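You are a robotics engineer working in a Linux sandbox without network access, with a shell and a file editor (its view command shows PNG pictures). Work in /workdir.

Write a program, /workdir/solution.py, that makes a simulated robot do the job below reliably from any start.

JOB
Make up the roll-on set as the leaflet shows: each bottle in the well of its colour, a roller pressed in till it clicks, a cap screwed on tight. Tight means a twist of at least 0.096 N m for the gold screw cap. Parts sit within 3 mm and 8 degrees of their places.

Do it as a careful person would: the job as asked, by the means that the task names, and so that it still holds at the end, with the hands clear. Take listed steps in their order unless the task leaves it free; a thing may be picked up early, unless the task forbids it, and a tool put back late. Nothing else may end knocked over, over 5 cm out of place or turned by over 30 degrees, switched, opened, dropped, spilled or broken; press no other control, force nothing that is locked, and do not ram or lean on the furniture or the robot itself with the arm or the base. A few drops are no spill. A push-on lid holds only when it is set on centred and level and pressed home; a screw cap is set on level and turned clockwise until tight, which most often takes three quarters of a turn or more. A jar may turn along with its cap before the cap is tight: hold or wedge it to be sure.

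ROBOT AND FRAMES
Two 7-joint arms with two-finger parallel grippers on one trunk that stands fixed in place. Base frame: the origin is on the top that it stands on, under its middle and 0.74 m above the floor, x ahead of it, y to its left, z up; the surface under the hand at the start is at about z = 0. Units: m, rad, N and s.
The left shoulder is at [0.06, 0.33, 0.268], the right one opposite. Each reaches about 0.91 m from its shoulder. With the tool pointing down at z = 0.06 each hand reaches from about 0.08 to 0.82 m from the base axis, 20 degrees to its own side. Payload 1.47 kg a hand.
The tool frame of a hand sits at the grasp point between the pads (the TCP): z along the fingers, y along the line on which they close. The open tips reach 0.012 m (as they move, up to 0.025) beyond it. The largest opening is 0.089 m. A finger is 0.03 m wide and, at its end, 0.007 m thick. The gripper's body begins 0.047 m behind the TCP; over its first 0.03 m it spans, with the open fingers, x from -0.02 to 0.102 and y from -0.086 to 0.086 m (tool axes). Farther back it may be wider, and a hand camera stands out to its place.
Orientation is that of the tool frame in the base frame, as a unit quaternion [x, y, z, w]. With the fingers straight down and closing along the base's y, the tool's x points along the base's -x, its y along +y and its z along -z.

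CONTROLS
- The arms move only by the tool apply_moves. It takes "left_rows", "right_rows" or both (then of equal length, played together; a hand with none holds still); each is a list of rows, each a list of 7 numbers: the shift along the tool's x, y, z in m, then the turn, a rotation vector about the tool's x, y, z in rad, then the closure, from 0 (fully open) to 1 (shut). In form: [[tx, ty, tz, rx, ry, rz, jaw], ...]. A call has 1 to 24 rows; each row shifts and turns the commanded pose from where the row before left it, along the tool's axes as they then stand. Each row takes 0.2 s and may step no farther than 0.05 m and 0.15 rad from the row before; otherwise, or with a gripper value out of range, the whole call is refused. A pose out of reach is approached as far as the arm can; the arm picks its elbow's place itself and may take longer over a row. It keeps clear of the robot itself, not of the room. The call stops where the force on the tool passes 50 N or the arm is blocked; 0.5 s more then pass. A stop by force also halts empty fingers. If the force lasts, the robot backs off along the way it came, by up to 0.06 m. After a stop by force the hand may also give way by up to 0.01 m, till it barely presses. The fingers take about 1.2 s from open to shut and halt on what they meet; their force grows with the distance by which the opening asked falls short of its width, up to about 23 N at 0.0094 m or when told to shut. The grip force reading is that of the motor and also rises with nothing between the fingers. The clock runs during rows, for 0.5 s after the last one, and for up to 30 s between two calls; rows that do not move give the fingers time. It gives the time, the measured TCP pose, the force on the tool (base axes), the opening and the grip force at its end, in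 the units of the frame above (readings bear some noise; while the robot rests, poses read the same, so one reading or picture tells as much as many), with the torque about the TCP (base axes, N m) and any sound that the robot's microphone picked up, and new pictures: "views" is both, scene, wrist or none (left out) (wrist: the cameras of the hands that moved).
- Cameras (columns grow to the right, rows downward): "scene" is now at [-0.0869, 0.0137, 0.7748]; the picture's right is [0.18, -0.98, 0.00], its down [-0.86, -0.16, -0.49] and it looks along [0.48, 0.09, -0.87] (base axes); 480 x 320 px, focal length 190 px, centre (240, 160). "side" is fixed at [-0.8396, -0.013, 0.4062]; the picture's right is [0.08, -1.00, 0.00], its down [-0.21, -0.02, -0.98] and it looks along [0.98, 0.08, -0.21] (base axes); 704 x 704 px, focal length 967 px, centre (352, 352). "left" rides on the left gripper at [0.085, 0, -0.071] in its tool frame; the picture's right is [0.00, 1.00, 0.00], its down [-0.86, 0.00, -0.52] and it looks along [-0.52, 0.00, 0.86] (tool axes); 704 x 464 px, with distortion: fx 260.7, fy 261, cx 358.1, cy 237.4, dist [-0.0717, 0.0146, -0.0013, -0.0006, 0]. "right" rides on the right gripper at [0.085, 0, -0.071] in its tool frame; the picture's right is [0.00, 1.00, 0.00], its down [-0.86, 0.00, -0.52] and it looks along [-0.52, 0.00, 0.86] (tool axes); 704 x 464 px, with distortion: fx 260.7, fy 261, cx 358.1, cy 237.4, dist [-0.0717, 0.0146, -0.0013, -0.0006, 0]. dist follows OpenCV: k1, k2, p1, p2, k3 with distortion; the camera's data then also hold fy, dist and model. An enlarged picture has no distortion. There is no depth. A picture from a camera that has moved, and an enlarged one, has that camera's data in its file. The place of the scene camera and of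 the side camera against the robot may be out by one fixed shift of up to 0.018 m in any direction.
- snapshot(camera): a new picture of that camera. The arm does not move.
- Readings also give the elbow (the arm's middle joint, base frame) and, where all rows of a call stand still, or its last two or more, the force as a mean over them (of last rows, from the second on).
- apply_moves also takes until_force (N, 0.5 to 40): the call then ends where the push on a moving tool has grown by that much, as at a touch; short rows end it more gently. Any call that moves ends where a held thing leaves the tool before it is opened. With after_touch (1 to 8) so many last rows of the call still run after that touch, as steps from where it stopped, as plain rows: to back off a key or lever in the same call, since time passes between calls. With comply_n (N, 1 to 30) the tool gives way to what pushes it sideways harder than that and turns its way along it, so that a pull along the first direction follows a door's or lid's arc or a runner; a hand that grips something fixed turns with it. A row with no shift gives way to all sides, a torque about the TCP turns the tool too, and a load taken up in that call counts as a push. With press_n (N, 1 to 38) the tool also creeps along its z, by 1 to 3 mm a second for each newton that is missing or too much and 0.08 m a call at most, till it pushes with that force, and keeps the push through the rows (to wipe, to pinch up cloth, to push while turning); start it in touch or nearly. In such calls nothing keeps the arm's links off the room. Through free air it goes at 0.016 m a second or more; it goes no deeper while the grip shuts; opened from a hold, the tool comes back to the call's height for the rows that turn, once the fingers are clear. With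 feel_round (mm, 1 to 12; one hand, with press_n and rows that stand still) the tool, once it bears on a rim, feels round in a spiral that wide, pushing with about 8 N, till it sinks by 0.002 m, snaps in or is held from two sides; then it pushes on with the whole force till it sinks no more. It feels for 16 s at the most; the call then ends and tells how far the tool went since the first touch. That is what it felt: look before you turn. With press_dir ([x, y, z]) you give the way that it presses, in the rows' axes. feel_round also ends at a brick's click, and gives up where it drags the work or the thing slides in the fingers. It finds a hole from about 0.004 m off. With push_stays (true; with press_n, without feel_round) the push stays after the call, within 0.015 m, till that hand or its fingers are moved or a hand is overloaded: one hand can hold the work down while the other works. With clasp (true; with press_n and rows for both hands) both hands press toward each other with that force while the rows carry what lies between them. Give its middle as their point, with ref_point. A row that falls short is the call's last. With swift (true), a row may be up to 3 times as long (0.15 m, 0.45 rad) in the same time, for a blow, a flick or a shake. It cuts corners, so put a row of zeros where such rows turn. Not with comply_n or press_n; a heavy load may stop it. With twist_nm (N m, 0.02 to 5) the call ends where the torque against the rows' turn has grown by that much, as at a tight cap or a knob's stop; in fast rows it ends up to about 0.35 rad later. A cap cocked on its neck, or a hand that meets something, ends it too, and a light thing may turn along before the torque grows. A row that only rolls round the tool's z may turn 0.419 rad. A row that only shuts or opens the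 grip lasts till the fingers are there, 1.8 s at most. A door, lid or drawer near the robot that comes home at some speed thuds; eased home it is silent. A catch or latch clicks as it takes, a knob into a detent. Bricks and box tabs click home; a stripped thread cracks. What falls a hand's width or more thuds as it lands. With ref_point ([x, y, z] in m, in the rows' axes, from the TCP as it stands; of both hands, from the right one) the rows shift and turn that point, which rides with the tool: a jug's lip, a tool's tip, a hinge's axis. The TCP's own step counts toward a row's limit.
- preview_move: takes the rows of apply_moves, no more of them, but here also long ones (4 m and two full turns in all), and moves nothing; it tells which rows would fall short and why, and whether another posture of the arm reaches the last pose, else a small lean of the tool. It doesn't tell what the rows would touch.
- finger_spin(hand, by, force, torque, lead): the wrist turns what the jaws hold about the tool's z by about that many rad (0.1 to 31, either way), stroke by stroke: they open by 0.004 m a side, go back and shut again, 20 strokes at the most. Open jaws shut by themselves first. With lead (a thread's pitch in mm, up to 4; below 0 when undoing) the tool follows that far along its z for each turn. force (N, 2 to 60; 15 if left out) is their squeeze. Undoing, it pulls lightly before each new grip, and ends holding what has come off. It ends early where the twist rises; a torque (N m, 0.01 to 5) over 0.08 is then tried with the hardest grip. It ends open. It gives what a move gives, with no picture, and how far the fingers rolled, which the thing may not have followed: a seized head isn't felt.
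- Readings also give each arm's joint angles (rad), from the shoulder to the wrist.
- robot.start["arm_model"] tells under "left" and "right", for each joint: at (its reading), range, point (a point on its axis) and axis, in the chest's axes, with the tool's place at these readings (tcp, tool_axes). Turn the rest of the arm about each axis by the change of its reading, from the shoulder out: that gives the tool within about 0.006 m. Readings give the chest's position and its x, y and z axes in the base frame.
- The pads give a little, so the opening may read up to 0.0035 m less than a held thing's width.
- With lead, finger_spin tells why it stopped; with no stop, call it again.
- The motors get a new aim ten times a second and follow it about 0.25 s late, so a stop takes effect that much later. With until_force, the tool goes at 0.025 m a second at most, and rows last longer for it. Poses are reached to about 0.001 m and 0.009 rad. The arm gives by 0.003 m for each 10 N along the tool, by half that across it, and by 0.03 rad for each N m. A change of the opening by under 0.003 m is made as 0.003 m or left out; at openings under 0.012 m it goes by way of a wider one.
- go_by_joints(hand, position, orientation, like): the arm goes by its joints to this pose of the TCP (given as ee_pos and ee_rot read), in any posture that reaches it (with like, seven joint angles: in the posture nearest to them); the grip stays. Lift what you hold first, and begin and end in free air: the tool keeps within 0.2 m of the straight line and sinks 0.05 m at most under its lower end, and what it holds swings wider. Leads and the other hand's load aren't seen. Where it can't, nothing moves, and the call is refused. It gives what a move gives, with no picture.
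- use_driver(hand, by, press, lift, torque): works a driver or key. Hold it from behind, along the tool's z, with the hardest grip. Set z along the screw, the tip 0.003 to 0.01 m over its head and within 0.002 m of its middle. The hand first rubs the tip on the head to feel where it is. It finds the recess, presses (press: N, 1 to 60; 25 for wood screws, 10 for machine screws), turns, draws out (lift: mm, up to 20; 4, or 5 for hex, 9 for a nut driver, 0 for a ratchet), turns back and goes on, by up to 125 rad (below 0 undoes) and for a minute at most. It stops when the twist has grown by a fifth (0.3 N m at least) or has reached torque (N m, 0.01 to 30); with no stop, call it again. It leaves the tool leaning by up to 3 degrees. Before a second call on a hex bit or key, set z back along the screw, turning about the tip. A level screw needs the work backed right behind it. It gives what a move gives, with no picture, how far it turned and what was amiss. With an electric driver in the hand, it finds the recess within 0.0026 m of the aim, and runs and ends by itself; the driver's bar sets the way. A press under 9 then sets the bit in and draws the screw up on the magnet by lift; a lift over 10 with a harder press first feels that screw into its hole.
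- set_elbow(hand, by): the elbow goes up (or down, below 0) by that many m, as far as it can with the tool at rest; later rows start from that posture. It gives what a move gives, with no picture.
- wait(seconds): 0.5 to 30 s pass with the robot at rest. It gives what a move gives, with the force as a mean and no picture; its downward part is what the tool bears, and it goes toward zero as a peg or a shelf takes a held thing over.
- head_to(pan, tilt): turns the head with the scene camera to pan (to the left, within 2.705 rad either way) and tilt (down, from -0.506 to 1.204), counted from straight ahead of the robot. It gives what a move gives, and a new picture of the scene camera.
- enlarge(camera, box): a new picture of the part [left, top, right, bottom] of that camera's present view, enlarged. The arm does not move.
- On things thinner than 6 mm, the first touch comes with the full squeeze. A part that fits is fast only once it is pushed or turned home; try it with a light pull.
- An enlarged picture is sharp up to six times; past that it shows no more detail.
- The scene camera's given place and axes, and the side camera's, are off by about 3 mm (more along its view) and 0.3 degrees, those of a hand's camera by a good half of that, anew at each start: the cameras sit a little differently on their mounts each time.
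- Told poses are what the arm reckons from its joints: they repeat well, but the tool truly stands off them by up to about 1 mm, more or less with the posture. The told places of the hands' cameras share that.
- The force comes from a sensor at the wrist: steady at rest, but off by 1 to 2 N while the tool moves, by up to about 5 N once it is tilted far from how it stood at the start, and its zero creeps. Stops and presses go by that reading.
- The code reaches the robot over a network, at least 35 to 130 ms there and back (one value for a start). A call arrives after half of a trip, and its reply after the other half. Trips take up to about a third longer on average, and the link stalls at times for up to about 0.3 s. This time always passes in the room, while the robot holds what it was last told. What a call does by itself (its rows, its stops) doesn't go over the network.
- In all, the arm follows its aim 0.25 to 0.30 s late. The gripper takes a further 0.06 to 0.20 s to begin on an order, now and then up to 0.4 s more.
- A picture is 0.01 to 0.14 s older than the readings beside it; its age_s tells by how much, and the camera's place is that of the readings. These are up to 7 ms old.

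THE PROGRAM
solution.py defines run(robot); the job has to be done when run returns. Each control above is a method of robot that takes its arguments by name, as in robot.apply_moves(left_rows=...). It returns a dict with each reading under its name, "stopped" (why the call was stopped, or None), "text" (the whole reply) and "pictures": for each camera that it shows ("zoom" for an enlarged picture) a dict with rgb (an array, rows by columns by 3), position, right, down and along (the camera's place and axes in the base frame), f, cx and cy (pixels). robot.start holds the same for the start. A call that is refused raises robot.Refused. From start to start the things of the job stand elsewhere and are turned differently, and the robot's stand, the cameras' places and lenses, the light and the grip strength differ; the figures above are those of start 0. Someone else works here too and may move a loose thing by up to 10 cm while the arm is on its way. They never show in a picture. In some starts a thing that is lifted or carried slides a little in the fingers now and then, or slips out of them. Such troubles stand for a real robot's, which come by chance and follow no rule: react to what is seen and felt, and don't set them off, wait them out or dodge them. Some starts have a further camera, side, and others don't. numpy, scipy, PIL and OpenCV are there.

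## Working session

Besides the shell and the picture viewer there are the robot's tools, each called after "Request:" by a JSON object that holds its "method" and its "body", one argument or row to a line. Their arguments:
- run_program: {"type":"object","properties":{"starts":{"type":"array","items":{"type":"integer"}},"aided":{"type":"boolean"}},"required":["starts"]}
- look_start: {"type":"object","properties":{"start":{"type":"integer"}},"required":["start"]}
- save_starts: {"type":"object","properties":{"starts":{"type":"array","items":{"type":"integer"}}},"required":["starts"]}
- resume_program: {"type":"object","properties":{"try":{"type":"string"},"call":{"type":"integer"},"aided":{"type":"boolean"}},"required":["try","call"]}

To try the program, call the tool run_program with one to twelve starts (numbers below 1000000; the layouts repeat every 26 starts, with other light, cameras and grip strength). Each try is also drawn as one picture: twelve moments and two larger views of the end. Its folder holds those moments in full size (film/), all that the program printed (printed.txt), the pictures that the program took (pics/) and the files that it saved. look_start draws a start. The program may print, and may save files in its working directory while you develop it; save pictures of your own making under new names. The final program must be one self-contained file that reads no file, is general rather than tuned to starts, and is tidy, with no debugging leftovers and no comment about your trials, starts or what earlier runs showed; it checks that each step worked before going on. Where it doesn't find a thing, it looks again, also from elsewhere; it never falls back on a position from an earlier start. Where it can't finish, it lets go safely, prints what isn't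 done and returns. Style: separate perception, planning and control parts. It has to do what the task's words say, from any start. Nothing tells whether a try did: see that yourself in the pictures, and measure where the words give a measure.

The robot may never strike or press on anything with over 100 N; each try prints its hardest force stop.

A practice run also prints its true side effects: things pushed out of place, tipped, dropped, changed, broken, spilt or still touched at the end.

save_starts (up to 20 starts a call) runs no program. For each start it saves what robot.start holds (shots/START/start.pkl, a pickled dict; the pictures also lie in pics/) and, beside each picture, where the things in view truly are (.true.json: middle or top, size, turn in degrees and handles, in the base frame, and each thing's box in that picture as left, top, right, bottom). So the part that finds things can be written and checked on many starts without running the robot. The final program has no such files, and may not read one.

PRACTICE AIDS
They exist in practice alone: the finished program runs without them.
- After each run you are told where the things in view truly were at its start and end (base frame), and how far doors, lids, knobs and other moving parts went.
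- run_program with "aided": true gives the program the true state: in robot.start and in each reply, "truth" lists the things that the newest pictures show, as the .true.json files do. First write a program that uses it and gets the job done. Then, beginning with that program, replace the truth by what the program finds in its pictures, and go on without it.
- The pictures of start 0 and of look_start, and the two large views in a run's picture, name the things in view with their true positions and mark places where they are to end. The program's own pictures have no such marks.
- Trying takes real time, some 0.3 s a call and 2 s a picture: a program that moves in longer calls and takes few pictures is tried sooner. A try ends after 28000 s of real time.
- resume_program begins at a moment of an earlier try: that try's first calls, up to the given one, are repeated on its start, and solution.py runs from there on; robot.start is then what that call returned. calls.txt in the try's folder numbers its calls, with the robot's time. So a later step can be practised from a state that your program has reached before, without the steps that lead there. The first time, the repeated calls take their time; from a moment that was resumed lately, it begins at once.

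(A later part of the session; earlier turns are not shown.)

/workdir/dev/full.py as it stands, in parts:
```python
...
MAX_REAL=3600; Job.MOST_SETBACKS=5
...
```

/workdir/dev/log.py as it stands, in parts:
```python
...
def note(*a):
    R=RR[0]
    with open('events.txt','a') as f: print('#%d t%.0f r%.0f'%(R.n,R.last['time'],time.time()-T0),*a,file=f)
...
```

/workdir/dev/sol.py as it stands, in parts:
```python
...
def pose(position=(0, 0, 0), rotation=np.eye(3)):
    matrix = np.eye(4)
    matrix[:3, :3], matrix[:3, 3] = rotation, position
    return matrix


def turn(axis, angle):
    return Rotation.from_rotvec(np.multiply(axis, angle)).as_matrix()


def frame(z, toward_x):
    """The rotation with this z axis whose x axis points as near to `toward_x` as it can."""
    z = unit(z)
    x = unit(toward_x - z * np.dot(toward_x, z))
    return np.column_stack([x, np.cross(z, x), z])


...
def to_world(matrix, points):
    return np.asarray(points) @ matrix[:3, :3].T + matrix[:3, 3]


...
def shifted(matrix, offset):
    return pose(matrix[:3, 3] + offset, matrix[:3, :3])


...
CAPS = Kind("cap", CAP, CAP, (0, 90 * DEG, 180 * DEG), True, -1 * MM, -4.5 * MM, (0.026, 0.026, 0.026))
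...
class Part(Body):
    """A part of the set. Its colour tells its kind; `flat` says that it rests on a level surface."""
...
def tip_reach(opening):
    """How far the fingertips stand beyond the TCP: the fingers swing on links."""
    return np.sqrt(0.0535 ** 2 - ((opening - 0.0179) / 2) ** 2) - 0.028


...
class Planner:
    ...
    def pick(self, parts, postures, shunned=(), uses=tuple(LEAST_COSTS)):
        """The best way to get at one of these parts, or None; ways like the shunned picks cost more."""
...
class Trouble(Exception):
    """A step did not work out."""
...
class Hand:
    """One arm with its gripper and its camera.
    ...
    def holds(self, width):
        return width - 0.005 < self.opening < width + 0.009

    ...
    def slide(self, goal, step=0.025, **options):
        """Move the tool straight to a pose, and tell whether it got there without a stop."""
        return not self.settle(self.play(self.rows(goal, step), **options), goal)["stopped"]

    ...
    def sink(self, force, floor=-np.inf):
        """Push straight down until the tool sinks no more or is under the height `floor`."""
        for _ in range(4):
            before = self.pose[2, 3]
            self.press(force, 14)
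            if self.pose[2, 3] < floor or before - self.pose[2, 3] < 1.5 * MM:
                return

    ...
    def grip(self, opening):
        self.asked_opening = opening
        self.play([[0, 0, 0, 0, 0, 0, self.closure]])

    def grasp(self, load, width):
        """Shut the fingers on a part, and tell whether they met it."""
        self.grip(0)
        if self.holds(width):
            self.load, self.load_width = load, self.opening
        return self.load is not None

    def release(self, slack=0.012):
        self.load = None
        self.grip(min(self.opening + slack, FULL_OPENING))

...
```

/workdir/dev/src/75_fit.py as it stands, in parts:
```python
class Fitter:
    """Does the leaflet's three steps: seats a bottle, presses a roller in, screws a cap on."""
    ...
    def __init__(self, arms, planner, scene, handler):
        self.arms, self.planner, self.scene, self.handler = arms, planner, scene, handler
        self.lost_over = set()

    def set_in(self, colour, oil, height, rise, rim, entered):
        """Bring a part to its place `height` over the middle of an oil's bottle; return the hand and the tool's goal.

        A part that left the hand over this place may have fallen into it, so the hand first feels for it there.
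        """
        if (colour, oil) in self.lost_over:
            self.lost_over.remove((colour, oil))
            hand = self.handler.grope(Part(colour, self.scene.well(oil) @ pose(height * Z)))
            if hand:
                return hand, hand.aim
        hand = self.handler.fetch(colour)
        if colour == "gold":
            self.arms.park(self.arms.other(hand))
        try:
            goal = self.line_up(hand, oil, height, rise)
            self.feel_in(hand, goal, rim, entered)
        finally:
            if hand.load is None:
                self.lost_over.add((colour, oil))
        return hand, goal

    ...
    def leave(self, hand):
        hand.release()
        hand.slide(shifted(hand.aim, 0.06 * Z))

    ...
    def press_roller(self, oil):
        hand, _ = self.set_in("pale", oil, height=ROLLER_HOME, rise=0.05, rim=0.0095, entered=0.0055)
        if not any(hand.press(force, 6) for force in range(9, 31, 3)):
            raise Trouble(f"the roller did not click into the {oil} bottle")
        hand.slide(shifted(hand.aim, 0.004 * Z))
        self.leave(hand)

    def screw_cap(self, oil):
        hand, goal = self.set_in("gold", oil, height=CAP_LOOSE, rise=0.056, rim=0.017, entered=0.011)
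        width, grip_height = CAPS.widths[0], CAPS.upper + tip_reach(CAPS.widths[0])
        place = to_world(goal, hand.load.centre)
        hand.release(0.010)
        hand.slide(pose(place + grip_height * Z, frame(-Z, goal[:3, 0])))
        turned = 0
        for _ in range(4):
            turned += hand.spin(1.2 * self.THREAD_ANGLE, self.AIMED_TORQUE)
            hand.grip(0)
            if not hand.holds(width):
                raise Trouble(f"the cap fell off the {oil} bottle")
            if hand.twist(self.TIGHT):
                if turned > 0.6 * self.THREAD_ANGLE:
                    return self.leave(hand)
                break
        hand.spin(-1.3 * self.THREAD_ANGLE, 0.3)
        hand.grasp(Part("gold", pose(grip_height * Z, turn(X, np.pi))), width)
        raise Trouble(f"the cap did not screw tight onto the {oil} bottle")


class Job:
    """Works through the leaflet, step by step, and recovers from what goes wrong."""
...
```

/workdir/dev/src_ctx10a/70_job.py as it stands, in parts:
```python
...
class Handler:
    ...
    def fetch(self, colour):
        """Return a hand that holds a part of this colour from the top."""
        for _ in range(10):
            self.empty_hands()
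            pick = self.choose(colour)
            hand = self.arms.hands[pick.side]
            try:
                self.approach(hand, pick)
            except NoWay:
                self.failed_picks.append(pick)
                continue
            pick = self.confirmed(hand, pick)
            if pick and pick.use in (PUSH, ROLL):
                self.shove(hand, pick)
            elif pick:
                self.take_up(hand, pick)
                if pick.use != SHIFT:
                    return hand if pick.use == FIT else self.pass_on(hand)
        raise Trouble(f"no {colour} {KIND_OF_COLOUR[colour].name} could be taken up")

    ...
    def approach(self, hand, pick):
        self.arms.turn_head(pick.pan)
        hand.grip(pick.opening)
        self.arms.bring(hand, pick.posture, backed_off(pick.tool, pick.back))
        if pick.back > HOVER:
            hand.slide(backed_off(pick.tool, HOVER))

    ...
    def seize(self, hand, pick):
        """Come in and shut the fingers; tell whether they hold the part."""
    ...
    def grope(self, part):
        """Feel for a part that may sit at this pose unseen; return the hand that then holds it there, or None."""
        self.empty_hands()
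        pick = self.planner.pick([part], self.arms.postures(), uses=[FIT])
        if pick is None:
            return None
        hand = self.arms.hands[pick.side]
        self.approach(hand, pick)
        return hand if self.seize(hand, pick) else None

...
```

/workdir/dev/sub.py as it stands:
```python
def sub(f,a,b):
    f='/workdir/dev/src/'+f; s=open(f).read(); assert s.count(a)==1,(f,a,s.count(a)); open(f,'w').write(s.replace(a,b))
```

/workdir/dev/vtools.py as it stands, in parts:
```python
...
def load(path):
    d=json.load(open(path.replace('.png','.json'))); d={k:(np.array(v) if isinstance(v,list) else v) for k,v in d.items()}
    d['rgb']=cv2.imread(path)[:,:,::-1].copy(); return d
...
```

View /workdir/dev/m1.png

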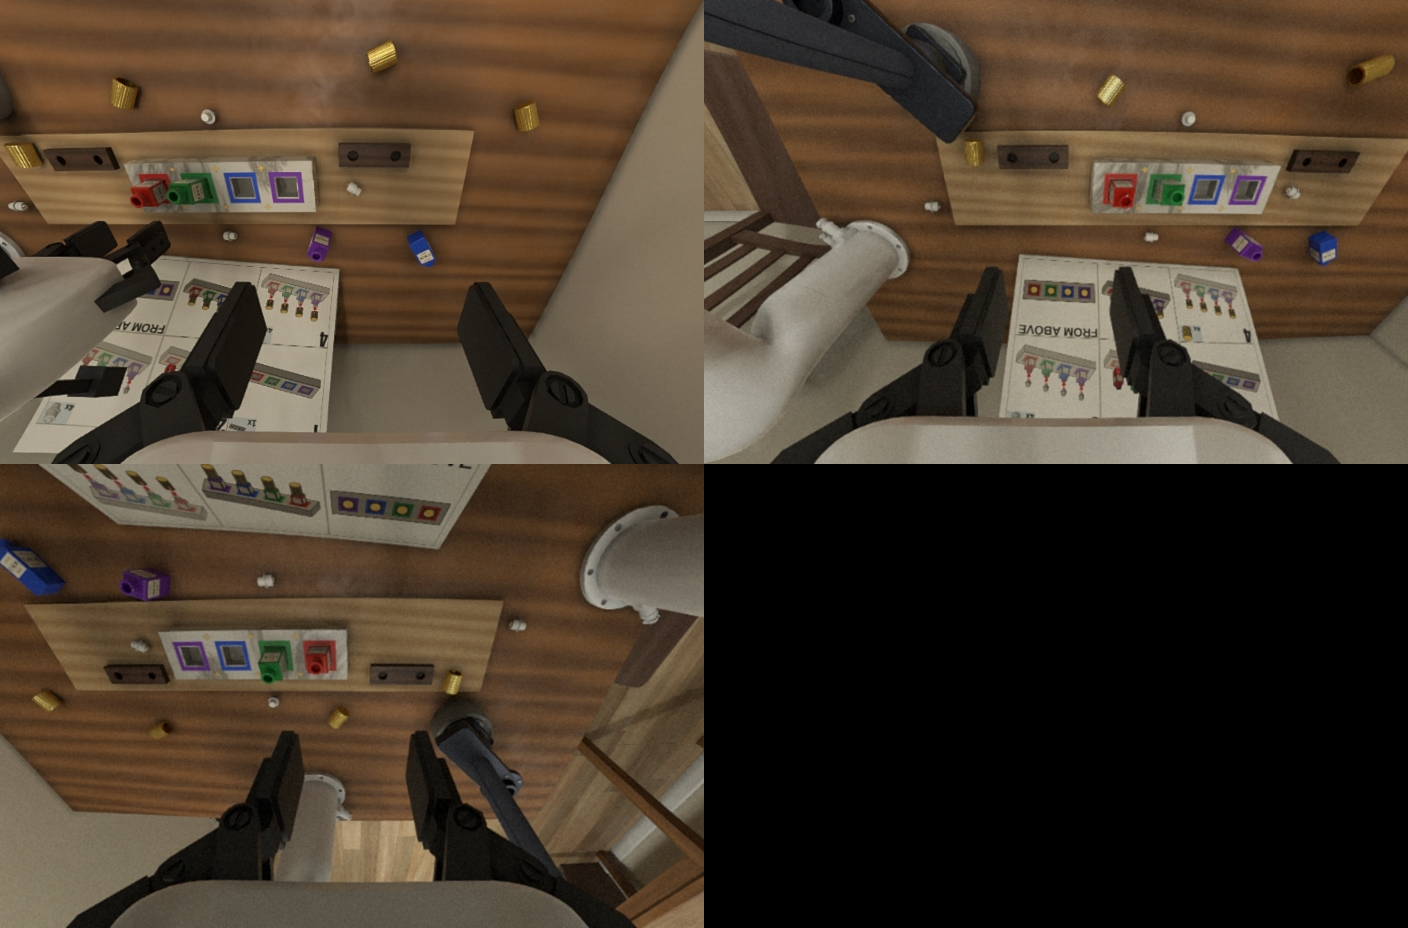

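```bash
cd /workdir/dev; python3 - <<'E'
from sub import sub
sub('70_job.py','''        hand = self.arms.hands[pick.side]
        self.approach(hand, pick)
        return hand if self.seize(hand, pick) else None
''','''        hand, pick = self.arms.hands[pick.side], replace(pick, opening=pick.opening + 0.01)
        self.approach(hand, pick)
        return hand if any(self.seize(hand, pick) for _ in range(2)) else None
''')
sub('70_job.py','''"""Feel for a part that may sit at this pose unseen; return the hand that then holds it there, or None."""''',
 '''"""Feel, twice if need be, for a part that may sit about this pose; return the hand that then holds it, or None."""''')
sub('75_fit.py','''        A part that left the hand over this place may have fallen into it, so the hand first feels for it there.
''','''        A part that left the hand over this place may sit in it, so the hand first feels for it there.
''')
sub('75_fit.py','''        if not any(hand.press(force, 6) for force in range(9, 31, 3)):
            raise Trouble(f"the roller did not click into the {oil} bottle")
        hand.slide(shifted(hand.aim, 0.004 * Z))
        self.leave(hand)
''','''        self.lost_over.add(("pale", oil))
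        clicked = any(hand.press(force, 6) for force in range(9, 31, 3))
        hand.slide(shifted(hand.aim, 0.004 * Z))
        self.leave(hand)
        if not clicked:
            raise Trouble(f"the roller did not click into the {oil} bottle")
''')
sub('75_fit.py','''        width, grip_height = CAPS.widths[0], CAPS.upper + tip_reach(CAPS.widths[0])
        place = to_world(goal, hand.load.centre)
        hand.release(0.010)
        hand.slide(pose(place + grip_height * Z, frame(-Z, goal[:3, 0])))
        turned = 0
        for _ in range(4):
            turned += hand.spin(1.2 * self.THREAD_ANGLE, self.AIMED_TORQUE)
            hand.grip(0)
            if not hand.holds(width):
                raise Trouble(f"the cap fell off the {oil} bottle")
            if hand.twist(self.TIGHT):
                if turned > 0.6 * self.THREAD_ANGLE:
                    return self.leave(hand)
                break
        hand.spin(-1.3 * self.THREAD_ANGLE, 0.3)
        hand.grasp(Part("gold", pose(grip_height * Z, turn(X, np.pi))), width)
        raise Trouble(f"the cap did not screw tight onto the {oil} bottle")
''','''        self.lost_over.add(("gold", oil))
        grip_point = to_world(goal, hand.load.centre) + (CAPS.upper + tip_reach(CAPS.widths[0])) * Z
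        hand.release(0.010)
        hand.slide(pose(grip_point, frame(-Z, goal[:3, 0])))
        turned, tight = 0, False
        for _ in range(4):
            if tight:  # too early, so the cap sits cocked: turn it back and set it level
                turned = max(turned - hand.spin(-turned - np.pi, 0.3), 0)
                hand.grip(0)
                hand.sink(4)
            turned += hand.spin(1.2 * self.THREAD_ANGLE, self.AIMED_TORQUE)
            hand.grip(0)
            if not hand.holds(CAPS.widths[0]):
                raise Trouble(f"the cap fell off the {oil} bottle")
            tight = hand.twist(self.TIGHT)
            if tight and turned > 0.6 * self.THREAD_ANGLE:
                return self.leave(hand)
        raise Trouble(f"the cap did not screw tight onto the {oil} bottle")
''')
E
sed -i 's/lost_over/left_over/g' src/75_fit.py; sed -i 's/left_over/let_go/g' src/75_fit.py; grep -n let_go src/*.py
cat > inject.py <<'E'


# dev: exercise the recovery paths by letting go of a part at chosen moments, and by hiding a sign of success once
Job.MOST_SETBACKS=8; MAX_REAL=3000
_feel,_spin,_press,_run=Fitter.feel_in,Hand.spin,Hand.press,run
COUNT={}; MODE=[0]
def feel_in(self,hand,goal,rim,entered):
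    kind=hand.load.kind.name; COUNT[kind]=COUNT.get(kind,0)+1
    if COUNT[kind]==2 and MODE[0]<3:
        if MODE[0]==0: _feel(self,hand,goal,rim,entered)
        elif MODE[0]==1: hand.slide(shifted(goal,(rim+0.004)*Z))
        elif MODE[0]==2: hand.slide(shifted(goal,(rim+0.03)*Z))
        note('INJECTED drop',kind,MODE[0]); hand.release(); hand.asked_opening=0; raise Trouble('injected drop')
    return _feel(self,hand,goal,rim,entered)
_twist=Hand.twist; FAKE=[0]
def spin(self,angle,torque):
    COUNT['spin']=COUNT.get('spin',0)+1
    if MODE[0]==3 and COUNT['spin']==1: note('INJECTED early stop'); FAKE[0]=1; return _spin(self,2.0,torque)
    return _spin(self,angle,torque)
def twist(self,torque):
    if FAKE[0]: FAKE[0]=0; return True
    return _twist(self,torque)
def press(self,force,rows):
    if MODE[0]==3 and COUNT.get('roller')==1 and rows==6 and COUNT.get('p',0)<8:
        COUNT['p']=COUNT.get('p',0)+1; note('INJECTED weak press'); _press(self,3,rows); return False
    return _press(self,force,rows)
Fitter.feel_in,Hand.twist,Hand.spin,Hand.press=feel_in,twist,spin,press
def run(robot):
    import os
    MODE[0]=int(os.getcwd().split('start')[-1])%4
    print('mode',MODE[0]); _run(robot)
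E
cd ..; dev/build.sh dev/log.py dev/full.py dev/inject.py; python3 -c "import solution"
```

```text
src/75_fit.py:10:        self.let_go = set()
src/75_fit.py:17:        if (colour, oil) in self.let_go:
src/75_fit.py:18:            self.let_go.remove((colour, oil))
src/75_fit.py:30:                self.let_go.add((colour, oil))
src/75_fit.py:86:        self.let_go.add(("pale", oil))
src/75_fit.py:95:        self.let_go.add(("gold", oil))
```

Request:
{"method": "run_program", "body": {
  "starts": [134,147,175,162,186,163],
  "aided": true
}}

```text
start 134: the program ran to its end; ended at 916 s after 733 calls; force stops 0; side effects: none; picture: runs/054_start134/film.png
truly, at the start (base frame, m): purple roll-on bottle middle [0.505, 0.158, 0.033], turned -158.0 degrees; blue roll-on bottle middle [0.646, 0.266, 0.014], turned -17.0 degrees; green roll-on bottle middle [0.177, -0.099, 0.042], turned -77.0 degrees; red roll-on bottle middle [0.221, -0.049, 0.042], turned 114.0 degrees; roller ball insert middle [0.48, 0.262, 0.018], turned -108.0 degrees; roller ball insert middle [0.269, 0.196, 0.012], turned 130.0 degrees; roller ball insert middle [0.391, 0.047, 0.008], turned -32.0 degrees; roller ball insert middle [0.093, -0.169, 0.009], turned -39.0 degrees; gold screw cap middle [0.573, 0.504, 0.013], turned -107.0 degrees; gold screw cap middle [0.387, 0.406, 0.013], turned 157.0 degrees; gold screw cap middle [0.091, -0.044, 0.022], turned -50.0 degrees; gold screw cap middle [0.169, 0.14, 0.013], turned 9.0 degrees; roll-on set leaflet middle [0.478, -0.081, 0.133], turned -140.0 degrees; marble oil stand middle [0.339, 0.134, 0.024], turned -135.0 degrees; roll-on board middle [0.339, 0.134, 0.011], turned -135.0 degrees
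truly, at the end (base frame, m): purple roll-on bottle middle [0.407, 0.202, 0.052], turned 45.0 degrees; blue roll-on bottle middle [0.362, 0.157, 0.052], turned -135.0 degrees; green roll-on bottle middle [0.317, 0.112, 0.052], turned -45.0 degrees; red roll-on bottle middle [0.272, 0.066, 0.052], turned 135.0 degrees; roller ball insert middle [0.321, 0.157, 0.048], turned 55.0 degrees; roller ball insert middle [0.272, 0.066, 0.088], turned -25.0 degrees; roller ball insert middle [0.317, 0.112, 0.088], turned -79.0 degrees; roller ball insert middle [0.362, 0.157, 0.088], turned 112.0 degrees; gold screw cap middle [0.573, 0.504, 0.013], turned -107.0 degrees; gold screw cap middle [0.387, 0.406, 0.013], turned 157.0 degrees; gold screw cap middle [0.091, -0.044, 0.022], turned -50.0 degrees; gold screw cap middle [0.169, 0.14, 0.013], turned 9.0 degrees; roll-on set leaflet middle [0.478, -0.081, 0.133], turned -140.0 degrees; marble oil stand middle [0.34, 0.134, 0.024], turned -135.0 degrees; roll-on board middle [0.339, 0.134, 0.011], turned -135.0 degrees
mode 2
#77 Setback: the green bottle left the right hand
#137 Setback: injected drop
#322 Setback: injected drop
#488 Setback: no pale roller was found
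#539 Setback: no pale roller was found
#589 Setback: no pale roller was found
#645 Setback: no pale roller was found
#705 Setback: no pale roller was found
Not done - red: cap; green: cap; blue: cap; purple: roller, cap
refusals 0
real 1368 s

start 147: the program ran to its end; ended at 1141 s after 643 calls; force stops 0; side effects: none; picture: runs/054_start147/film.png
truly, at the start (base frame, m): purple roll-on bottle middle [0.497, 0.278, 0.042], turned 133.0 degrees; blue roll-on bottle middle [0.671, 0.389, 0.014], turned -27.0 degrees; green roll-on bottle middle [0.108, -0.197, 0.014], turned 58.0 degrees; red roll-on bottle middle [0.233, -0.028, 0.042], turned -143.0 degrees; roller ball insert middle [0.457, 0.239, 0.017], turned -104.0 degrees; roller ball insert middle [0.519, 0.402, 0.018], turned 169.0 degrees; roller ball insert middle [0.317, -0.024, 0.008], turned -47.0 degrees; gold screw cap middle [0.279, 0.202, 0.017], turned -174.0 degrees; gold screw cap middle [0.319, 0.247, 0.013], turned 132.0 degrees; gold screw cap middle [0.092, -0.105, 0.022], turned -45.0 degrees; gold screw cap middle [0.092, -0.047, 0.022], turned -118.0 degrees; roll-on set leaflet middle [0.55, -0.012, 0.133], turned -141.0 degrees; marble oil stand middle [0.339, 0.134, 0.024], turned -135.0 degrees; roll-on board middle [0.339, 0.134, 0.011], turned -135.0 degrees
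truly, at the end (base frame, m): purple roll-on bottle middle [0.408, 0.202, 0.052], turned 43.0 degrees; blue roll-on bottle middle [0.362, 0.157, 0.052], turned 43.0 degrees; green roll-on bottle middle [0.317, 0.112, 0.052], turned 43.0 degrees; red roll-on bottle middle [0.272, 0.067, 0.052], turned -137.0 degrees; roller ball insert middle [0.317, 0.112, 0.088], turned -133.0 degrees; roller ball insert middle [0.408, 0.202, 0.088], turned -149.0 degrees; roller ball insert middle [0.362, 0.157, 0.088], turned -141.0 degrees; gold screw cap middle [0.317, 0.112, 0.09], turned 166.0 degrees; gold screw cap middle [0.362, 0.157, 0.09], turned -54.0 degrees; gold screw cap middle [0.272, 0.067, 0.09], turned 126.0 degrees; gold screw cap middle [0.408, 0.202, 0.09], turned -133.0 degrees; roll-on set leaflet middle [0.55, -0.012, 0.133], turned -141.0 degrees; marble oil stand middle [0.34, 0.134, 0.024], turned -135.0 degrees; roll-on board middle [0.34, 0.134, 0.011], turned -135.0 degrees
mode 3
#212 Setback: the roller did not click into the red bottle
#529 Setback: the left hand missed the gold cap
The set is made up.
refusals 1
real 1817 s

start 175: the program ran to its end; ended at 1641 s after 983 calls; force stops 0; side effects: none; picture: runs/054_start175/film.png
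truly, at the start (base frame, m): purple roll-on bottle middle [0.479, 0.032, 0.014], turned -161.0 degrees; blue roll-on bottle middle [0.439, 0.334, 0.014], turned 17.0 degrees; green roll-on bottle middle [0.189, -0.091, 0.042], turned -14.0 degrees; red roll-on bottle middle [0.392, -0.026, 0.033], turned 149.0 degrees; roller ball insert middle [0.547, 0.171, 0.018], turned 41.0 degrees; roller ball insert middle [0.366, 0.183, 0.018], turned -54.0 degrees; roller ball insert middle [0.216, -0.051, 0.018], turned 140.0 degrees; roller ball insert middle [0.135, -0.063, 0.018], turned -169.0 degrees; gold screw cap middle [0.653, 0.275, 0.022], turned -32.0 degrees; gold screw cap middle [0.575, 0.217, 0.022], turned 111.0 degrees; gold screw cap middle [0.228, -0.15, 0.022], turned -110.0 degrees; gold screw cap middle [0.149, 0.081, 0.013], turned -55.0 degrees; roll-on set leaflet middle [0.589, -0.062, 0.133], turned -134.0 degrees; marble oil stand middle [0.375, 0.099, 0.024], turned -135.0 degrees; roll-on board middle [0.375, 0.099, 0.011], turned -135.0 degrees
truly, at the end (base frame, m): purple roll-on bottle middle [0.444, 0.166, 0.052], turned 133.0 degrees; blue roll-on bottle middle [0.399, 0.121, 0.052], turned 133.0 degrees; green roll-on bottle middle [0.353, 0.076, 0.052], turned -137.0 degrees; red roll-on bottle middle [0.308, 0.03, 0.052], turned -137.0 degrees; roller ball insert middle [0.353, 0.076, 0.088], turned 58.0 degrees; roller ball insert middle [0.399, 0.121, 0.088], turned -152.0 degrees; roller ball insert middle [0.308, 0.03, 0.088], turned -94.0 degrees; roller ball insert middle [0.444, 0.166, 0.088], turned -151.0 degrees; gold screw cap middle [0.353, 0.076, 0.09], turned 45.0 degrees; gold screw cap middle [0.308, 0.03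, 0.09], turned 107.0 degrees; gold screw cap middle [0.399, 0.121, 0.09], turned 124.0 degrees; gold screw cap middle [0.444, 0.166, 0.09], turned -169.0 degrees; marble oil stand middle [0.376, 0.098, 0.024], turned -135.0 degrees; roll-on board middle [0.376, 0.098, 0.011], turned -135.0 degrees; roll-on set leaflet middle [0.589, -0.062, 0.133], turned -134.0 degrees
mode 3
#139 Setback: the purple bottle left the left hand
#259 Setback: the roller did not click into the red bottle
#528 Setback: there is nothing under the gold cap
#574 Setback: the gold cap left the right hand
#760 Setback: the gold cap did not go into its place
#872 Setback: the gold cap did not go into its place
The set is made up.
refusals 0
real 2758 s

start 162: the program ran to its end; ended at 1110 s after 633 calls; force stops 0; side effects: none; picture: runs/054_start162/film.png
truly, at the start (base frame, m): purple roll-on bottle middle [0.557, 0.177, 0.014], turned -104.0 degrees; blue roll-on bottle middle [0.617, 0.215, 0.014], turned -145.0 degrees; green roll-on bottle middle [0.148, -0.059, 0.042], turned -74.0 degrees; red roll-on bottle middle [0.416, 0.035, 0.014], turned 60.0 degrees; roller ball insert middle [0.445, 0.297, 0.024], turned -135.0 degrees; roller ball insert middle [0.611, 0.345, 0.018], turned -41.0 degrees; roller ball insert middle [0.213, 0.021, 0.018], turned 161.0 degrees; roller ball insert middle [0.083, -0.184, 0.009], turned 48.0 degrees; gold screw cap middle [0.513, 0.291, 0.022], turned 41.0 degrees; gold screw cap middle [0.556, 0.311, 0.022], turned 95.0 degrees; gold screw cap middle [0.085, -0.071, 0.025], turned -135.0 degrees; gold screw cap middle [0.134, -0.12, 0.025], turned -135.0 degrees; roll-on set leaflet middle [0.517, -0.047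, 0.133], turned -135.0 degrees; marble oil stand middle [0.339, 0.134, 0.024], turned -135.0 degrees; roll-on board middle [0.339, 0.134, 0.011], turned -135.0 degrees
truly, at the end (base frame, m): purple roll-on bottle middle [0.408, 0.202, 0.052], turned 133.0 degrees; blue roll-on bottle middle [0.362, 0.157, 0.052], turned 133.0 degrees; green roll-on bottle middle [0.317, 0.112, 0.052], turned -47.0 degrees; red roll-on bottle middle [0.272, 0.066, 0.052], turned 43.0 degrees; roller ball insert middle [0.272, 0.066, 0.088], turned 145.0 degrees; roller ball insert middle [0.317, 0.112, 0.088], turned 9.0 degrees; roller ball insert middle [0.362, 0.157, 0.088], turned -151.0 degrees; roller ball insert middle [0.408, 0.202, 0.088], turned 82.0 degrees; gold screw cap middle [0.362, 0.157, 0.09], turned -135.0 degrees; gold screw cap middle [0.317, 0.112, 0.09], turned -131.0 degrees; gold screw cap middle [0.408, 0.202, 0.09], turned -145.0 degrees; gold screw cap middle [0.272, 0.066, 0.09], turned -123.0 degrees; roll-on set leaflet middle [0.517, -0.047, 0.133], turned -135.0 degrees; marble oil stand middle [0.34, 0.134, 0.024], turned -135.0 degrees; roll-on board middle [0.34, 0.134, 0.011], turned -135.0 degrees
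mode 2
#99 Setback: injected drop
#274 Setback: injected drop
#408 Setback: the pale roller left the right hand
#525 Setback: injected drop
The set is made up.
refusals 0
real 1738 s

start 186: the program ran to its end; ended at 2002 s after 847 calls; force stops 0; side effects: none; picture: runs/054_start186/film.png
truly, at the start (base frame, m): purple roll-on bottle middle [0.505, 0.158, 0.033], turned -158.0 degrees; blue roll-on bottle middle [0.646, 0.266, 0.014], turned -17.0 degrees; green roll-on bottle middle [0.177, -0.099, 0.042], turned -77.0 degrees; red roll-on bottle middle [0.221, -0.049, 0.042], turned 114.0 degrees; roller ball insert middle [0.48, 0.262, 0.018], turned -108.0 degrees; roller ball insert middle [0.269, 0.196, 0.012], turned 130.0 degrees; roller ball insert middle [0.391, 0.047, 0.008], turned -32.0 degrees; roller ball insert middle [0.093, -0.169, 0.009], turned -39.0 degrees; gold screw cap middle [0.573, 0.504, 0.013], turned -107.0 degrees; gold screw cap middle [0.387, 0.406, 0.013], turned 157.0 degrees; gold screw cap middle [0.091, -0.044, 0.022], turned -50.0 degrees; gold screw cap middle [0.169, 0.14, 0.013], turned 9.0 degrees; roll-on set leaflet middle [0.478, -0.081, 0.133], turned -140.0 degrees; marble oil stand middle [0.339, 0.134, 0.024], turned -135.0 degrees; roll-on board middle [0.339, 0.134, 0.011], turned -135.0 degrees
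truly, at the end (base frame, m): purple roll-on bottle middle [0.408, 0.202, 0.052], turned 43.0 degrees; blue roll-on bottle middle [0.362, 0.157, 0.052], turned 43.0 degrees; green roll-on bottle middle [0.317, 0.112, 0.052], turned -46.0 degrees; red roll-on bottle middle [0.272, 0.066, 0.052], turned 133.0 degrees; roller ball insert middle [0.272, 0.066, 0.088], turned 52.0 degrees; roller ball insert middle [0.362, 0.157, 0.088], turned -92.0 degrees; roller ball insert middle [0.408, 0.202, 0.088], turned 113.0 degrees; gold screw cap middle [0.272, 0.066, 0.09], turned 0.0 degrees; gold screw cap middle [0.317, 0.112, 0.089], turned 83.0 degrees; gold screw cap middle [0.362, 0.157, 0.09], turned -138.0 degrees; gold screw cap middle [0.408, 0.202, 0.09], turned 164.0 degrees; roll-on set leaflet middle [0.478, -0.081, 0.133], turned -140.0 degrees; marble oil stand middle [0.34, 0.134, 0.024], turned -135.0 degrees; roll-on board middle [0.34, 0.134, 0.011], turned -135.0 degrees
mode 2
#84 Setback: injected drop
#275 Setback: injected drop
#325 Setback: the pale roller left the left hand
#511 Setback: injected drop
#587 Setback: the cap did not screw tight onto the green bottle
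#747 Setback: the cap did not screw tight onto the green bottle
#820 Setback: the cap did not screw tight onto the green bottle
Not done - green: cap
refusals 0
real 3696 s

start 163: the program ran to its end; ended at 1058 s after 559 calls; force stops 0; side effects: none; picture: runs/054_start163/film.png
truly, at the start (base frame, m): purple roll-on bottle middle [0.451, 0.076, 0.014], turned -84.0 degrees; blue roll-on bottle middle [0.435, 0.399, 0.014], turned 30.0 degrees; green roll-on bottle middle [0.079, 0.067, 0.014], turned -97.0 degrees; red roll-on bottle middle [0.263, -0.045, 0.042], turned -162.0 degrees; roller ball insert middle [0.353, 0.009, 0.008], turned -111.0 degrees; roller ball insert middle [0.498, 0.431, 0.008], turned 165.0 degrees; roller ball insert middle [0.459, 0.17, 0.018], turned 154.0 degrees; roller ball insert middle [0.161, -0.059, 0.018], turned -132.0 degrees; gold screw cap middle [0.597, 0.458, 0.013], turned -9.0 degrees; gold screw cap middle [0.541, 0.356, 0.022], turned 77.0 degrees; gold screw cap middle [0.118, -0.075, 0.022], turned -177.0 degrees; gold screw cap middle [0.14, -0.132, 0.022], turned 48.0 degrees; roll-on set leaflet middle [0.53, -0.035, 0.133], turned -132.0 degrees; marble oil stand middle [0.339, 0.134, 0.024], turned -135.0 degrees; roll-on board middle [0.339, 0.134, 0.011], turned -135.0 degrees
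truly, at the end (base frame, m): purple roll-on bottle middle [0.408, 0.202, 0.052], turned 43.0 degrees; blue roll-on bottle middle [0.362, 0.157, 0.052], turned 133.0 degrees; green roll-on bottle middle [0.317, 0.112, 0.052], turned -137.0 degrees; red roll-on bottle middle [0.272, 0.066, 0.052], turned -137.0 degrees; roller ball insert middle [0.317, 0.112, 0.088], turned -149.0 degrees; roller ball insert middle [0.362, 0.157, 0.088], turned -170.0 degrees; roller ball insert middle [0.272, 0.066, 0.088], turned -126.0 degrees; roller ball insert middle [0.408, 0.202, 0.088], turned 59.0 degrees; gold screw cap middle [0.317, 0.112, 0.09], turned 77.0 degrees; gold screw cap middle [0.272, 0.066, 0.09], turned 117.0 degrees; gold screw cap middle [0.408, 0.202, 0.09], turned -166.0 degrees; gold screw cap middle [0.362, 0.157, 0.09], turned 48.0 degrees; marble oil stand middle [0.34, 0.134, 0.024], turned -135.0 degrees; roll-on board middle [0.34, 0.134, 0.011], turned -135.0 degrees; roll-on set leaflet middle [0.53, -0.035, 0.133], turned -132.0 degrees
mode 3
#228 Setback: the roller did not click into the red bottle
The set is made up.
refusals 0
real 1662 s
```

```bash
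cd /workdir/runs; echo 186; awk '{n=substr($1,2)+0} n>=495 && n<=600' 054_start186/events.txt | grep -v "checkpoint\|surveyed" | cut -c1-200; awk '{n=substr($1,2)+0} n>=262 && n<=400' 054_start186/events.txt | grep -v "checkpoint" | cut -c1-260
```

```text
186
#495 t734 r1102   held gold cap 2 fit [ 0.2  0.6 -0.6] 0.3 true (array([-0.4, -0. ,  0.8]), 45, 45)
#508 t754 r1137   held gold cap 1 fit [-0.5 -0.1 -3. ] -0.5 true (array([-0.9,  0.6, -2.4]), 0, 0)
#509 t754 r1138   lined right well-true [ 0.4 -0.6] dz 1.3
#510 t755 r1139 INJECTED drop cap 2
#511 t756 r1141 SETBACK injected drop ['attempt', 'screw_cap', 'set_in', 'feel_in']
#539 t782 r1191 STEP screw_cap green
#539 t782 r1191  pick gold cap left fit [0.318 0.112 0.096] tilt 0 flat 0 cost 0.2 open 48 pitch 0 lean 0 back 0.08 
#545 t799 r1210   taken 0.0256
#548 t863 r1318    spin 15.08 [-1.1  1.8  0.8]
#557 t872 r1340    twist False [ 0.04 -0.03 -0.01]
#558 t933 r1455    spin 15.08 [-2.1  1.4  1.1]
#567 t942 r1476    twist False [ 0.02 -0.02 -0.01]
#568 t1003 r1594    spin 15.08 [-1.2 -0.3  1.7]
#577 t1012 r1613    twist False [ 0.08 -0.03 -0.02]
#578 t1064 r1711    spin 15.08 [-0.8 -0.   1.9]
#587 t1072 r1733    twist False [ 0.07 -0.03 -0.02]
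#587 t1072 r1733 SETBACK the cap did not screw tight onto the green bottle ['attempt', 'screw_cap']
#272 t370 r581   held pale roller 1 fit [ 0.5 -0.1  0.8] 0.7 true (array([ 1. , -0.2,  0.1]), 0, 0)
#273 t370 r582   lined left well-true [ 0.3 -0.4] dz 0.9
#274 t371 r583 INJECTED drop roller 2
#275 t372 r584 SETBACK injected drop ['attempt', 'press_roller', 'set_in', 'feel_in']
#306 t399 r625 surveyed [('pale', [0.391, 0.048, 0.009], 100, 1), ('pale', [0.093, -0.169, 0.009], 101, 1), ('gold', [0.388, 0.406, 0.013], 90, 1), ('gold', [0.169, 0.141, 0.013], 90, 1), ('gold', [0.574, 0.503, 0.013], 90, 1), ('gold', [0.091, -0.044, 0.022],
#306 t399 r625 STEP press_roller green
#306 t399 r625  pick pale roller left fit [0.317 0.112 0.088] tilt 0 flat 0 cost 0.3 open 36 pitch 0 lean 0 back 0.08 
#312 t417 r638   taken 0.0144
#313 t419 r640    press 9 [ 0.6  0.2 -0.6] [-0.6  1.6  9. ] False
#314 t420 r643    press 12 [ 0.6  0.1 -0.6] [ 0.5 -0.5  9.8] False
#315 t422 r645   apply_moves:  ['heard: snap']
#315 t422 r645    press 15 [ 0.7  0.3 -1.7] [-1.1  0.9 15.2] True
#318 t426 r650 STEP press_roller blue
#318 t426 r650  pick pale roller left pass [0.391 0.048 0.009] tilt 100 flat 1 cost 2.6 open 22 pitch 90 lean 10 back 0.08 
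#324 t437 r660   taken 0.0112
#325 t439 r662   apply_moves: stopped in row 7 (left hand): the held thing left the tool; the commanded pose is now the measured one 
#325 t439 r662 SETBACK the pale roller left the left hand ['attempt', 'press_roller', 'set_in', 'fetch', 'take_up', 'retreat', 'slide', 'settle']
#355 t463 r704 surveyed [('pale', [0.326, -0.026, 0.009], 100, 1), ('pale', [0.093, -0.169, 0.009], 101, 1), ('gold', [0.388, 0.406, 0.013], 90, 1), ('gold', [0.169, 0.141, 0.013], 90, 1), ('gold', [0.574, 0.503, 0.013], 90, 1), ('gold', [0.091, -0.044, 0.022]
#355 t463 r704 STEP press_roller blue
#355 t463 r704  pick pale roller left pass [ 0.326 -0.026  0.009] tilt 100 flat 1 cost 1.4 open 27 pitch 90 lean 10 back 0.08 
#362 t482 r717   taken 0.0112
#372 t498 r737   held pale roller 1 fit [-2.6  0.  -0.7] 1.3 true (array([-1. ,  0.1, -0. ]), 46, 45)
#374 t500 r741   held pale roller 2 fit [-1.8  0.2 -0.7] 2.2 true (array([-1. ,  0.1, -0. ]), 46, 45)
#386 t519 r763   held pale roller 1 fit [-0.1 -0.3 -1. ] -0.0 true (array([-1.1, -0.4,  0.3]), 1, 0)
#387 t519 r764   lined right well-true [ 0.8 -0. ] dz 1.3
#390 t525 r771    press 4 [ 0.3 -0.1  1.5] [0.3 0.1 3. ] False
#391 t527 r774    press 9 [ 0.3 -0.7  1.3] [-0.3  0.   7.8] False
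#392 t529 r776    press 12 [ 0.3 -0.8  1.2] [ 0.1  0.1 10.2] False
#393 t531 r778   apply_moves:  ['heard: snap']
#393 t531 r778    press 15 [ 0.3 -0.5 -0.1] [-0.1 -1.4 14.2] True
#396 t534 r782 STEP press_roller purple
#396 t534 r783  pick pale roller right pass [ 0.093 -0.169  0.009] tilt 101 flat 1 cost 3.7 open 22 pitch 90 lean 18 back 0.08 
```

```bash
cd /workdir/runs; echo 175; awk '{n=substr($1,2)+0} n>=480 && n<=900' 054_start175/events.txt | grep -v "checkpoint" | cut -c1-230 | head -120
```

```text
175
#480 t667 r922    spin 2.007 [-1.8  0.5 -0.6]
#481 t668 r924    twist True [0.02 0.05 0.  ]
#482 t677 r941   finger_spin: it has come off its thread and is still held 
#482 t677 r941    spin 3.142 [-0.9  1.4  6.9]
#484 t681 r947    press 4 [-1.6 -1.4  0.2] [0.7 0.1 3.8] False
#485 t684 r953    press 4 [-1.6 -1.3  0.2] [ 0.8 -0.2  3.9] False
#486 t734 r1038   finger_spin: the twist at the wrist rose to the torque asked for 
#486 t734 r1038    spin 12.165 [-1.5  1.7 -3.5]
#489 t737 r1045    twist True [0.07 0.05 0.23]
#491 t739 r1048 STEP screw_cap green
#491 t739 r1048  pick gold cap left pass [0.653 0.276 0.022] tilt 90 flat 1 cost 1.4 open 38 pitch 90 lean 0 back 0.08 
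#497 t748 r1058   taken 0.0253
#505 t760 r1078   held gold cap 1 fit [0.6 0.1 0.9] 2.4 true (array([-0.5,  0.4,  0.8]), 48, 45)
#507 t762 r1081   held gold cap 2 fit [0.  0.1 0.7] 2.5 true (array([-0.5,  0.4,  0.8]), 48, 45)
#524 t784 r1117   held gold cap 1 fit [0. 0. 0.] 0.0 true (array([-1.9, -0. , -6.5]), 1, 0)
#525 t784 r1119   lined right well-true [ 1.1 -0.5] dz 1.5
#528 t791 r1126    press 4 [ 0.6  0.  -8.6] [ 0.5 -0.6 -0.2] False
#528 t791 r1126 SETBACK there is nothing under the gold cap ['attempt', 'screw_cap', 'set_in', 'feel_in', 'feel_in']
#532 t796 r1136  lay down gold cap
#537 t803 r1146   apply_moves: stopped in row 3 (right hand): FORCE 
#567 t826 r1198 surveyed [('gold', [0.148, 0.081, 0.008], 94, 0), ('gold', [0.229, -0.151, 0.022], 90, 1)]
#567 t826 r1198 STEP screw_cap green
#567 t826 r1199  pick gold cap right pass [ 0.229 -0.151  0.022] tilt 90 flat 1 cost 1.5 open 38 pitch 90 lean 15 back 0.08 
#573 t839 r1211   taken 0.0253
#574 t841 r1214   apply_moves: stopped in row 5 (right hand): the held thing left the tool; the commanded pose is now the measured one 
#574 t841 r1214 SETBACK the gold cap left the right hand ['attempt', 'screw_cap', 'set_in', 'fetch', 'take_up', 'retreat', 'slide', 'settle']
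#604 t869 r1268 surveyed [('gold', [0.148, 0.081, 0.008], 94, 0), ('gold', [0.237, -0.134, 0.025], 180, 1)]
#604 t869 r1268 STEP screw_cap blue
#604 t869 r1269  pick gold cap left pass [ 0.237 -0.134  0.025] tilt 180 flat 1 cost 1.2 open 38 pitch 180 lean 0 back 0.08 
#612 t904 r1311   taken 0.0253
#624 t930 r1367   held gold cap 1 fit [ 1.  -2.   0.4] 1.2 true (array([1. , 0.3, 4.1]), 91, 90)
#626 t931 r1370   held gold cap 2 fit [ 1.  -2.2  1.4] 1.5 true (array([1. , 0.3, 4.1]), 91, 90)
#643 t954 r1413   held gold cap 1 fit [ 0.3  0.4 -0.9] 0.6 true (array([ 1.4,  0.5, -2.2]), 1, 0)
#644 t954 r1415   lined right well-true [ 0.5 -1.1] dz 1.3
#647 t960 r1426    press 4 [ 0.5 -0.1  5. ] [ 0.3 -0.2  3.4] False
#650 t1020 r1517   finger_spin: the twist at the wrist rose to the torque asked for 
#650 t1020 r1517    spin 12.2 [-0.8  0.5 -7. ]
#653 t1023 r1523    twist True [0.03 0.05 0.13]
#655 t1026 r1526 STEP screw_cap purple
#655 t1026 r1527  pick gold cap right shift [0.148 0.081 0.008] tilt 94 flat 0 cost 5.9 open 38 pitch 75 lean 19 back 0.08 
#661 t1035 r1537   taken 0.0253
#662 t1037 r1540  lay down gold cap
#666 t1044 r1553   apply_moves: stopped in row 10 (right hand): FORCE 
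#683 t1067 r1586 surveyed [('gold', [0.285, 0.251, 0.013], 90, 1), ('gold', [0.364, 0.299, 0.013], 90, 1)]
#683 t1067 r1586  pick gold cap left pass [0.364 0.299 0.013] tilt 90 flat 1 cost 1.4 open 38 pitch 90 lean 0 back 0.08 
#689 t1077 r1598   taken 0.028
#697 t1090 r1624   held gold cap 1 fit [ 1.   0.  -0.2] -0.4 true (array([0.6, 0.3, 0.5]), 45, 45)
#699 t1091 r1628   held gold cap 2 fit [ 0.6 -0.  -0.1] -0.4 true (array([0.6, 0.3, 0.5]), 45, 45)
#711 t1108 r1658   held gold cap 1 fit [0. 0. 0.] 0.0 true (array([-1.3, -0.1, -0.3]), 14, 0)
#712 t1108 r1660   lined right well-true [ 0.4 -0.1] dz 1.6
#714 t1111 r1666   apply_moves: stopped in row 1 (right hand): FORCE 
#715 t1115 r1673    press 4 [-2.4 -0.1 19.8] [-0.9  0.1  2.9] False
#718 t1118 r1680   apply_moves: stopped in row 1 (right hand): FORCE 
#719 t1121 r1687    press 4 [-0.9 -0.4 20.8] [-1.1  1.4  2.2] False
#720 t1125 r1694    press 4 [-2.1 -0.3 20. ] [-0.5  0.7  2.9] False
#723 t1128 r1700   apply_moves: stopped in row 1 (right hand): FORCE 
#724 t1131 r1706    press 4 [-3.5 -1.1 19.7] [-0.7  0.5  3.3] False
#727 t1134 r1713   apply_moves: stopped in row 1 (right hand): FORCE 
#728 t1138 r1720    press 4 [-1.9  1.9 20.4] [-0.4  0.7  2.8] False
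#731 t1141 r1728   apply_moves: stopped in row 1 (right hand): FORCE 
#732 t1144 r1737    press 4 [-1.9 -3.  20. ] [-0.6  0.4  2.9] False
#735 t1147 r1743   apply_moves: stopped in row 1 (right hand): FORCE 
#736 t1150 r1752    press 4 [-0.7 -0.6 20.9] [-1.1  1.2  1.6] False
#737 t1154 r1760    press 4 [-1.6 -0.6 19.9] [-0.5  1.1  2.8] False
#740 t1157 r1767   apply_moves: stopped in row 1 (right hand): FORCE 
#741 t1160 r1775    press 4 [-4.8 -0.8 19.5] [-0.5  0.5  3. ] False
#744 t1163 r1781   apply_moves: stopped in row 1 (right hand): FORCE 
#745 t1166 r1789    press 4 [-1.2  1.1 20.2] [-1.   0.9  3.7] False
#746 t1170 r1795    press 4 [-1.8  1.1 19.7] [-0.7  0.7  2.9] False
#749 t1173 r1801   apply_moves: stopped in row 1 (right hand): FORCE 
#750 t1176 r1808    press 4 [-2.7 -2.6 20.3] [-0.2  0.6  3. ] False
#753 t1179 r1816   apply_moves: stopped in row 1 (right hand): FORCE 
#754 t1182 r1823    press 4 [-0.3 -3.  20.4] [-1.3  0.6  3.5] False
#755 t1186 r1830    press 4 [-1.4 -2.9 19.9] [-0.7  0.4  4. ] False
#758 t1189 r1838   apply_moves: stopped in row 1 (right hand): FORCE 
#759 t1192 r1846    press 4 [-3.5  1.2 20.1] [-1.2  0.   4.1] False
#760 t1193 r1848 SETBACK the gold cap did not go into its place ['attempt', 'screw_cap', 'set_in', 'feel_in', 'feel_in']
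#764 t1199 r1858  lay down gold cap
#768 t1203 r1868   apply_moves: stopped in row 2 (right hand): FORCE 
#793 t1227 r1922 surveyed [('gold', [0.285, 0.252, 0.013], 90, 1), ('gold', [0.273, 0.174, 0.013], 90, 1)]
#793 t1227 r1922 STEP screw_cap purple
#793 t1227 r1923  pick gold cap left pass [0.273 0.174 0.013] tilt 90 flat 1 cost 1.9 open 38 pitch 90 lean 0 back 0.08 
#799 t1245 r1940   taken 0.028
#807 t1259 r1970   held gold cap 1 fit [ 1.  -0.1 -1.1] -0.5 true (array([ 1.1,  0.1, -0.9]), 45, 45)
#809 t1260 r1974   held gold cap 2 fit [ 1.1 -0.2 -0.9] -0.5 true (array([ 1.1,  0.1, -0.9]), 45, 45)
#821 t1277 r2007   held gold cap 1 fit [-0.5  0.1 -0. ] -0.0 true (array([-1.6, -0.1,  0.4]), 14, 0)
#822 t1277 r2009   lined right well-true [-0.4  0.5] dz 1.7
#824 t1280 r2015   apply_moves: stopped in row 1 (right hand): FORCE 
#825 t1283 r2023    press 4 [-2.7 -1.7 19.2] [-0.9  0.3  2.9] False
#826 t1286 r2031    press 4 [-3.9 -0.6 18.7] [-0.2  0.7  2.8] False
#829 t1289 r2039   apply_moves: stopped in row 1 (right hand): FORCE 
#830 t1293 r2046    press 4 [-2.2 -1.4 19.5] [-1.1  0.4  2.9] False
#831 t1296 r2053    press 4 [-2.9 -1.1 18.8] [-0.3  1.   2.9] False
#834 t1299 r2061   apply_moves: stopped in row 1 (right hand): FORCE 
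#835 t1303 r2069    press 4 [-3.1 -0.6 18.8] [-0.6  0.6  3.1] False
#838 t1306 r2075   apply_moves: stopped in row 1 (right hand): FORCE 
#839 t1309 r2084    press 4 [-3.4  1.5 19.1] [-0.1  0.4  2.4] False
#842 t1312 r2090   apply_moves: stopped in row 1 (right hand): FORCE 
#843 t1316 r2097    press 4 [-2.8 -2.6 19.1] [-0.4  0.7  2.8] False
#844 t1319 r2104    press 4 [-3.5 -2.6 18.4] [-0.5  0.8  2.8] False
#847 t1322 r2111   apply_moves: stopped in row 1 (right hand): FORCE 
#848 t1325 r2117    press 4 [-1.7 -0.9 19.9] [-1.3  0.7  1. ] False
#849 t1329 r2125    press 4 [-2.9 -1.1 19. ] [-1.3  0.1  3.6] False
#852 t1332 r2133   apply_moves: stopped in row 1 (right hand): FORCE 
#853 t1335 r2141    press 4 [-5.8 -1.1 18.9] [0.  0.4 2.7] False
#856 t1338 r2147   apply_moves: stopped in row 1 (right hand): FORCE 
#857 t1341 r2156    press 4 [-1.7  0.7 19.9] [-1.2  1.3  2.4] False
#858 t1345 r2165    press 4 [-3.1  0.8 19. ] [-0.6  0.6  3.3] False
#861 t1348 r2172   apply_moves: stopped in row 1 (right hand): FORCE 
#862 t1351 r2177    press 4 [-3.6 -3.  18.7] [-0.3  0.5  2.9] False
#865 t1354 r2182   apply_moves: stopped in row 1 (right hand): FORCE 
#866 t1358 r2189    press 4 [-1.9 -3.4 19.3] [-0.2  0.8  2.4] False
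#867 t1361 r2195    press 4 [-2.7 -4.  18.4] [-0.5  0.3  3.8] False
#870 t1364 r2202   apply_moves: stopped in row 1 (right hand): FORCE 
#871 t1368 r2208    press 4 [-3.3  0.7 19.1] [-0.5  0.4  2.9] False
#872 t1368 r2210 SETBACK the gold cap did not go into its place ['attempt', 'screw_cap', 'set_in', 'feel_in', 'feel_in']
#876 t1374 r2221  lay down gold cap
#880 t1378 r2228   apply_moves: stopped in row 2 (right hand): FORCE 
```

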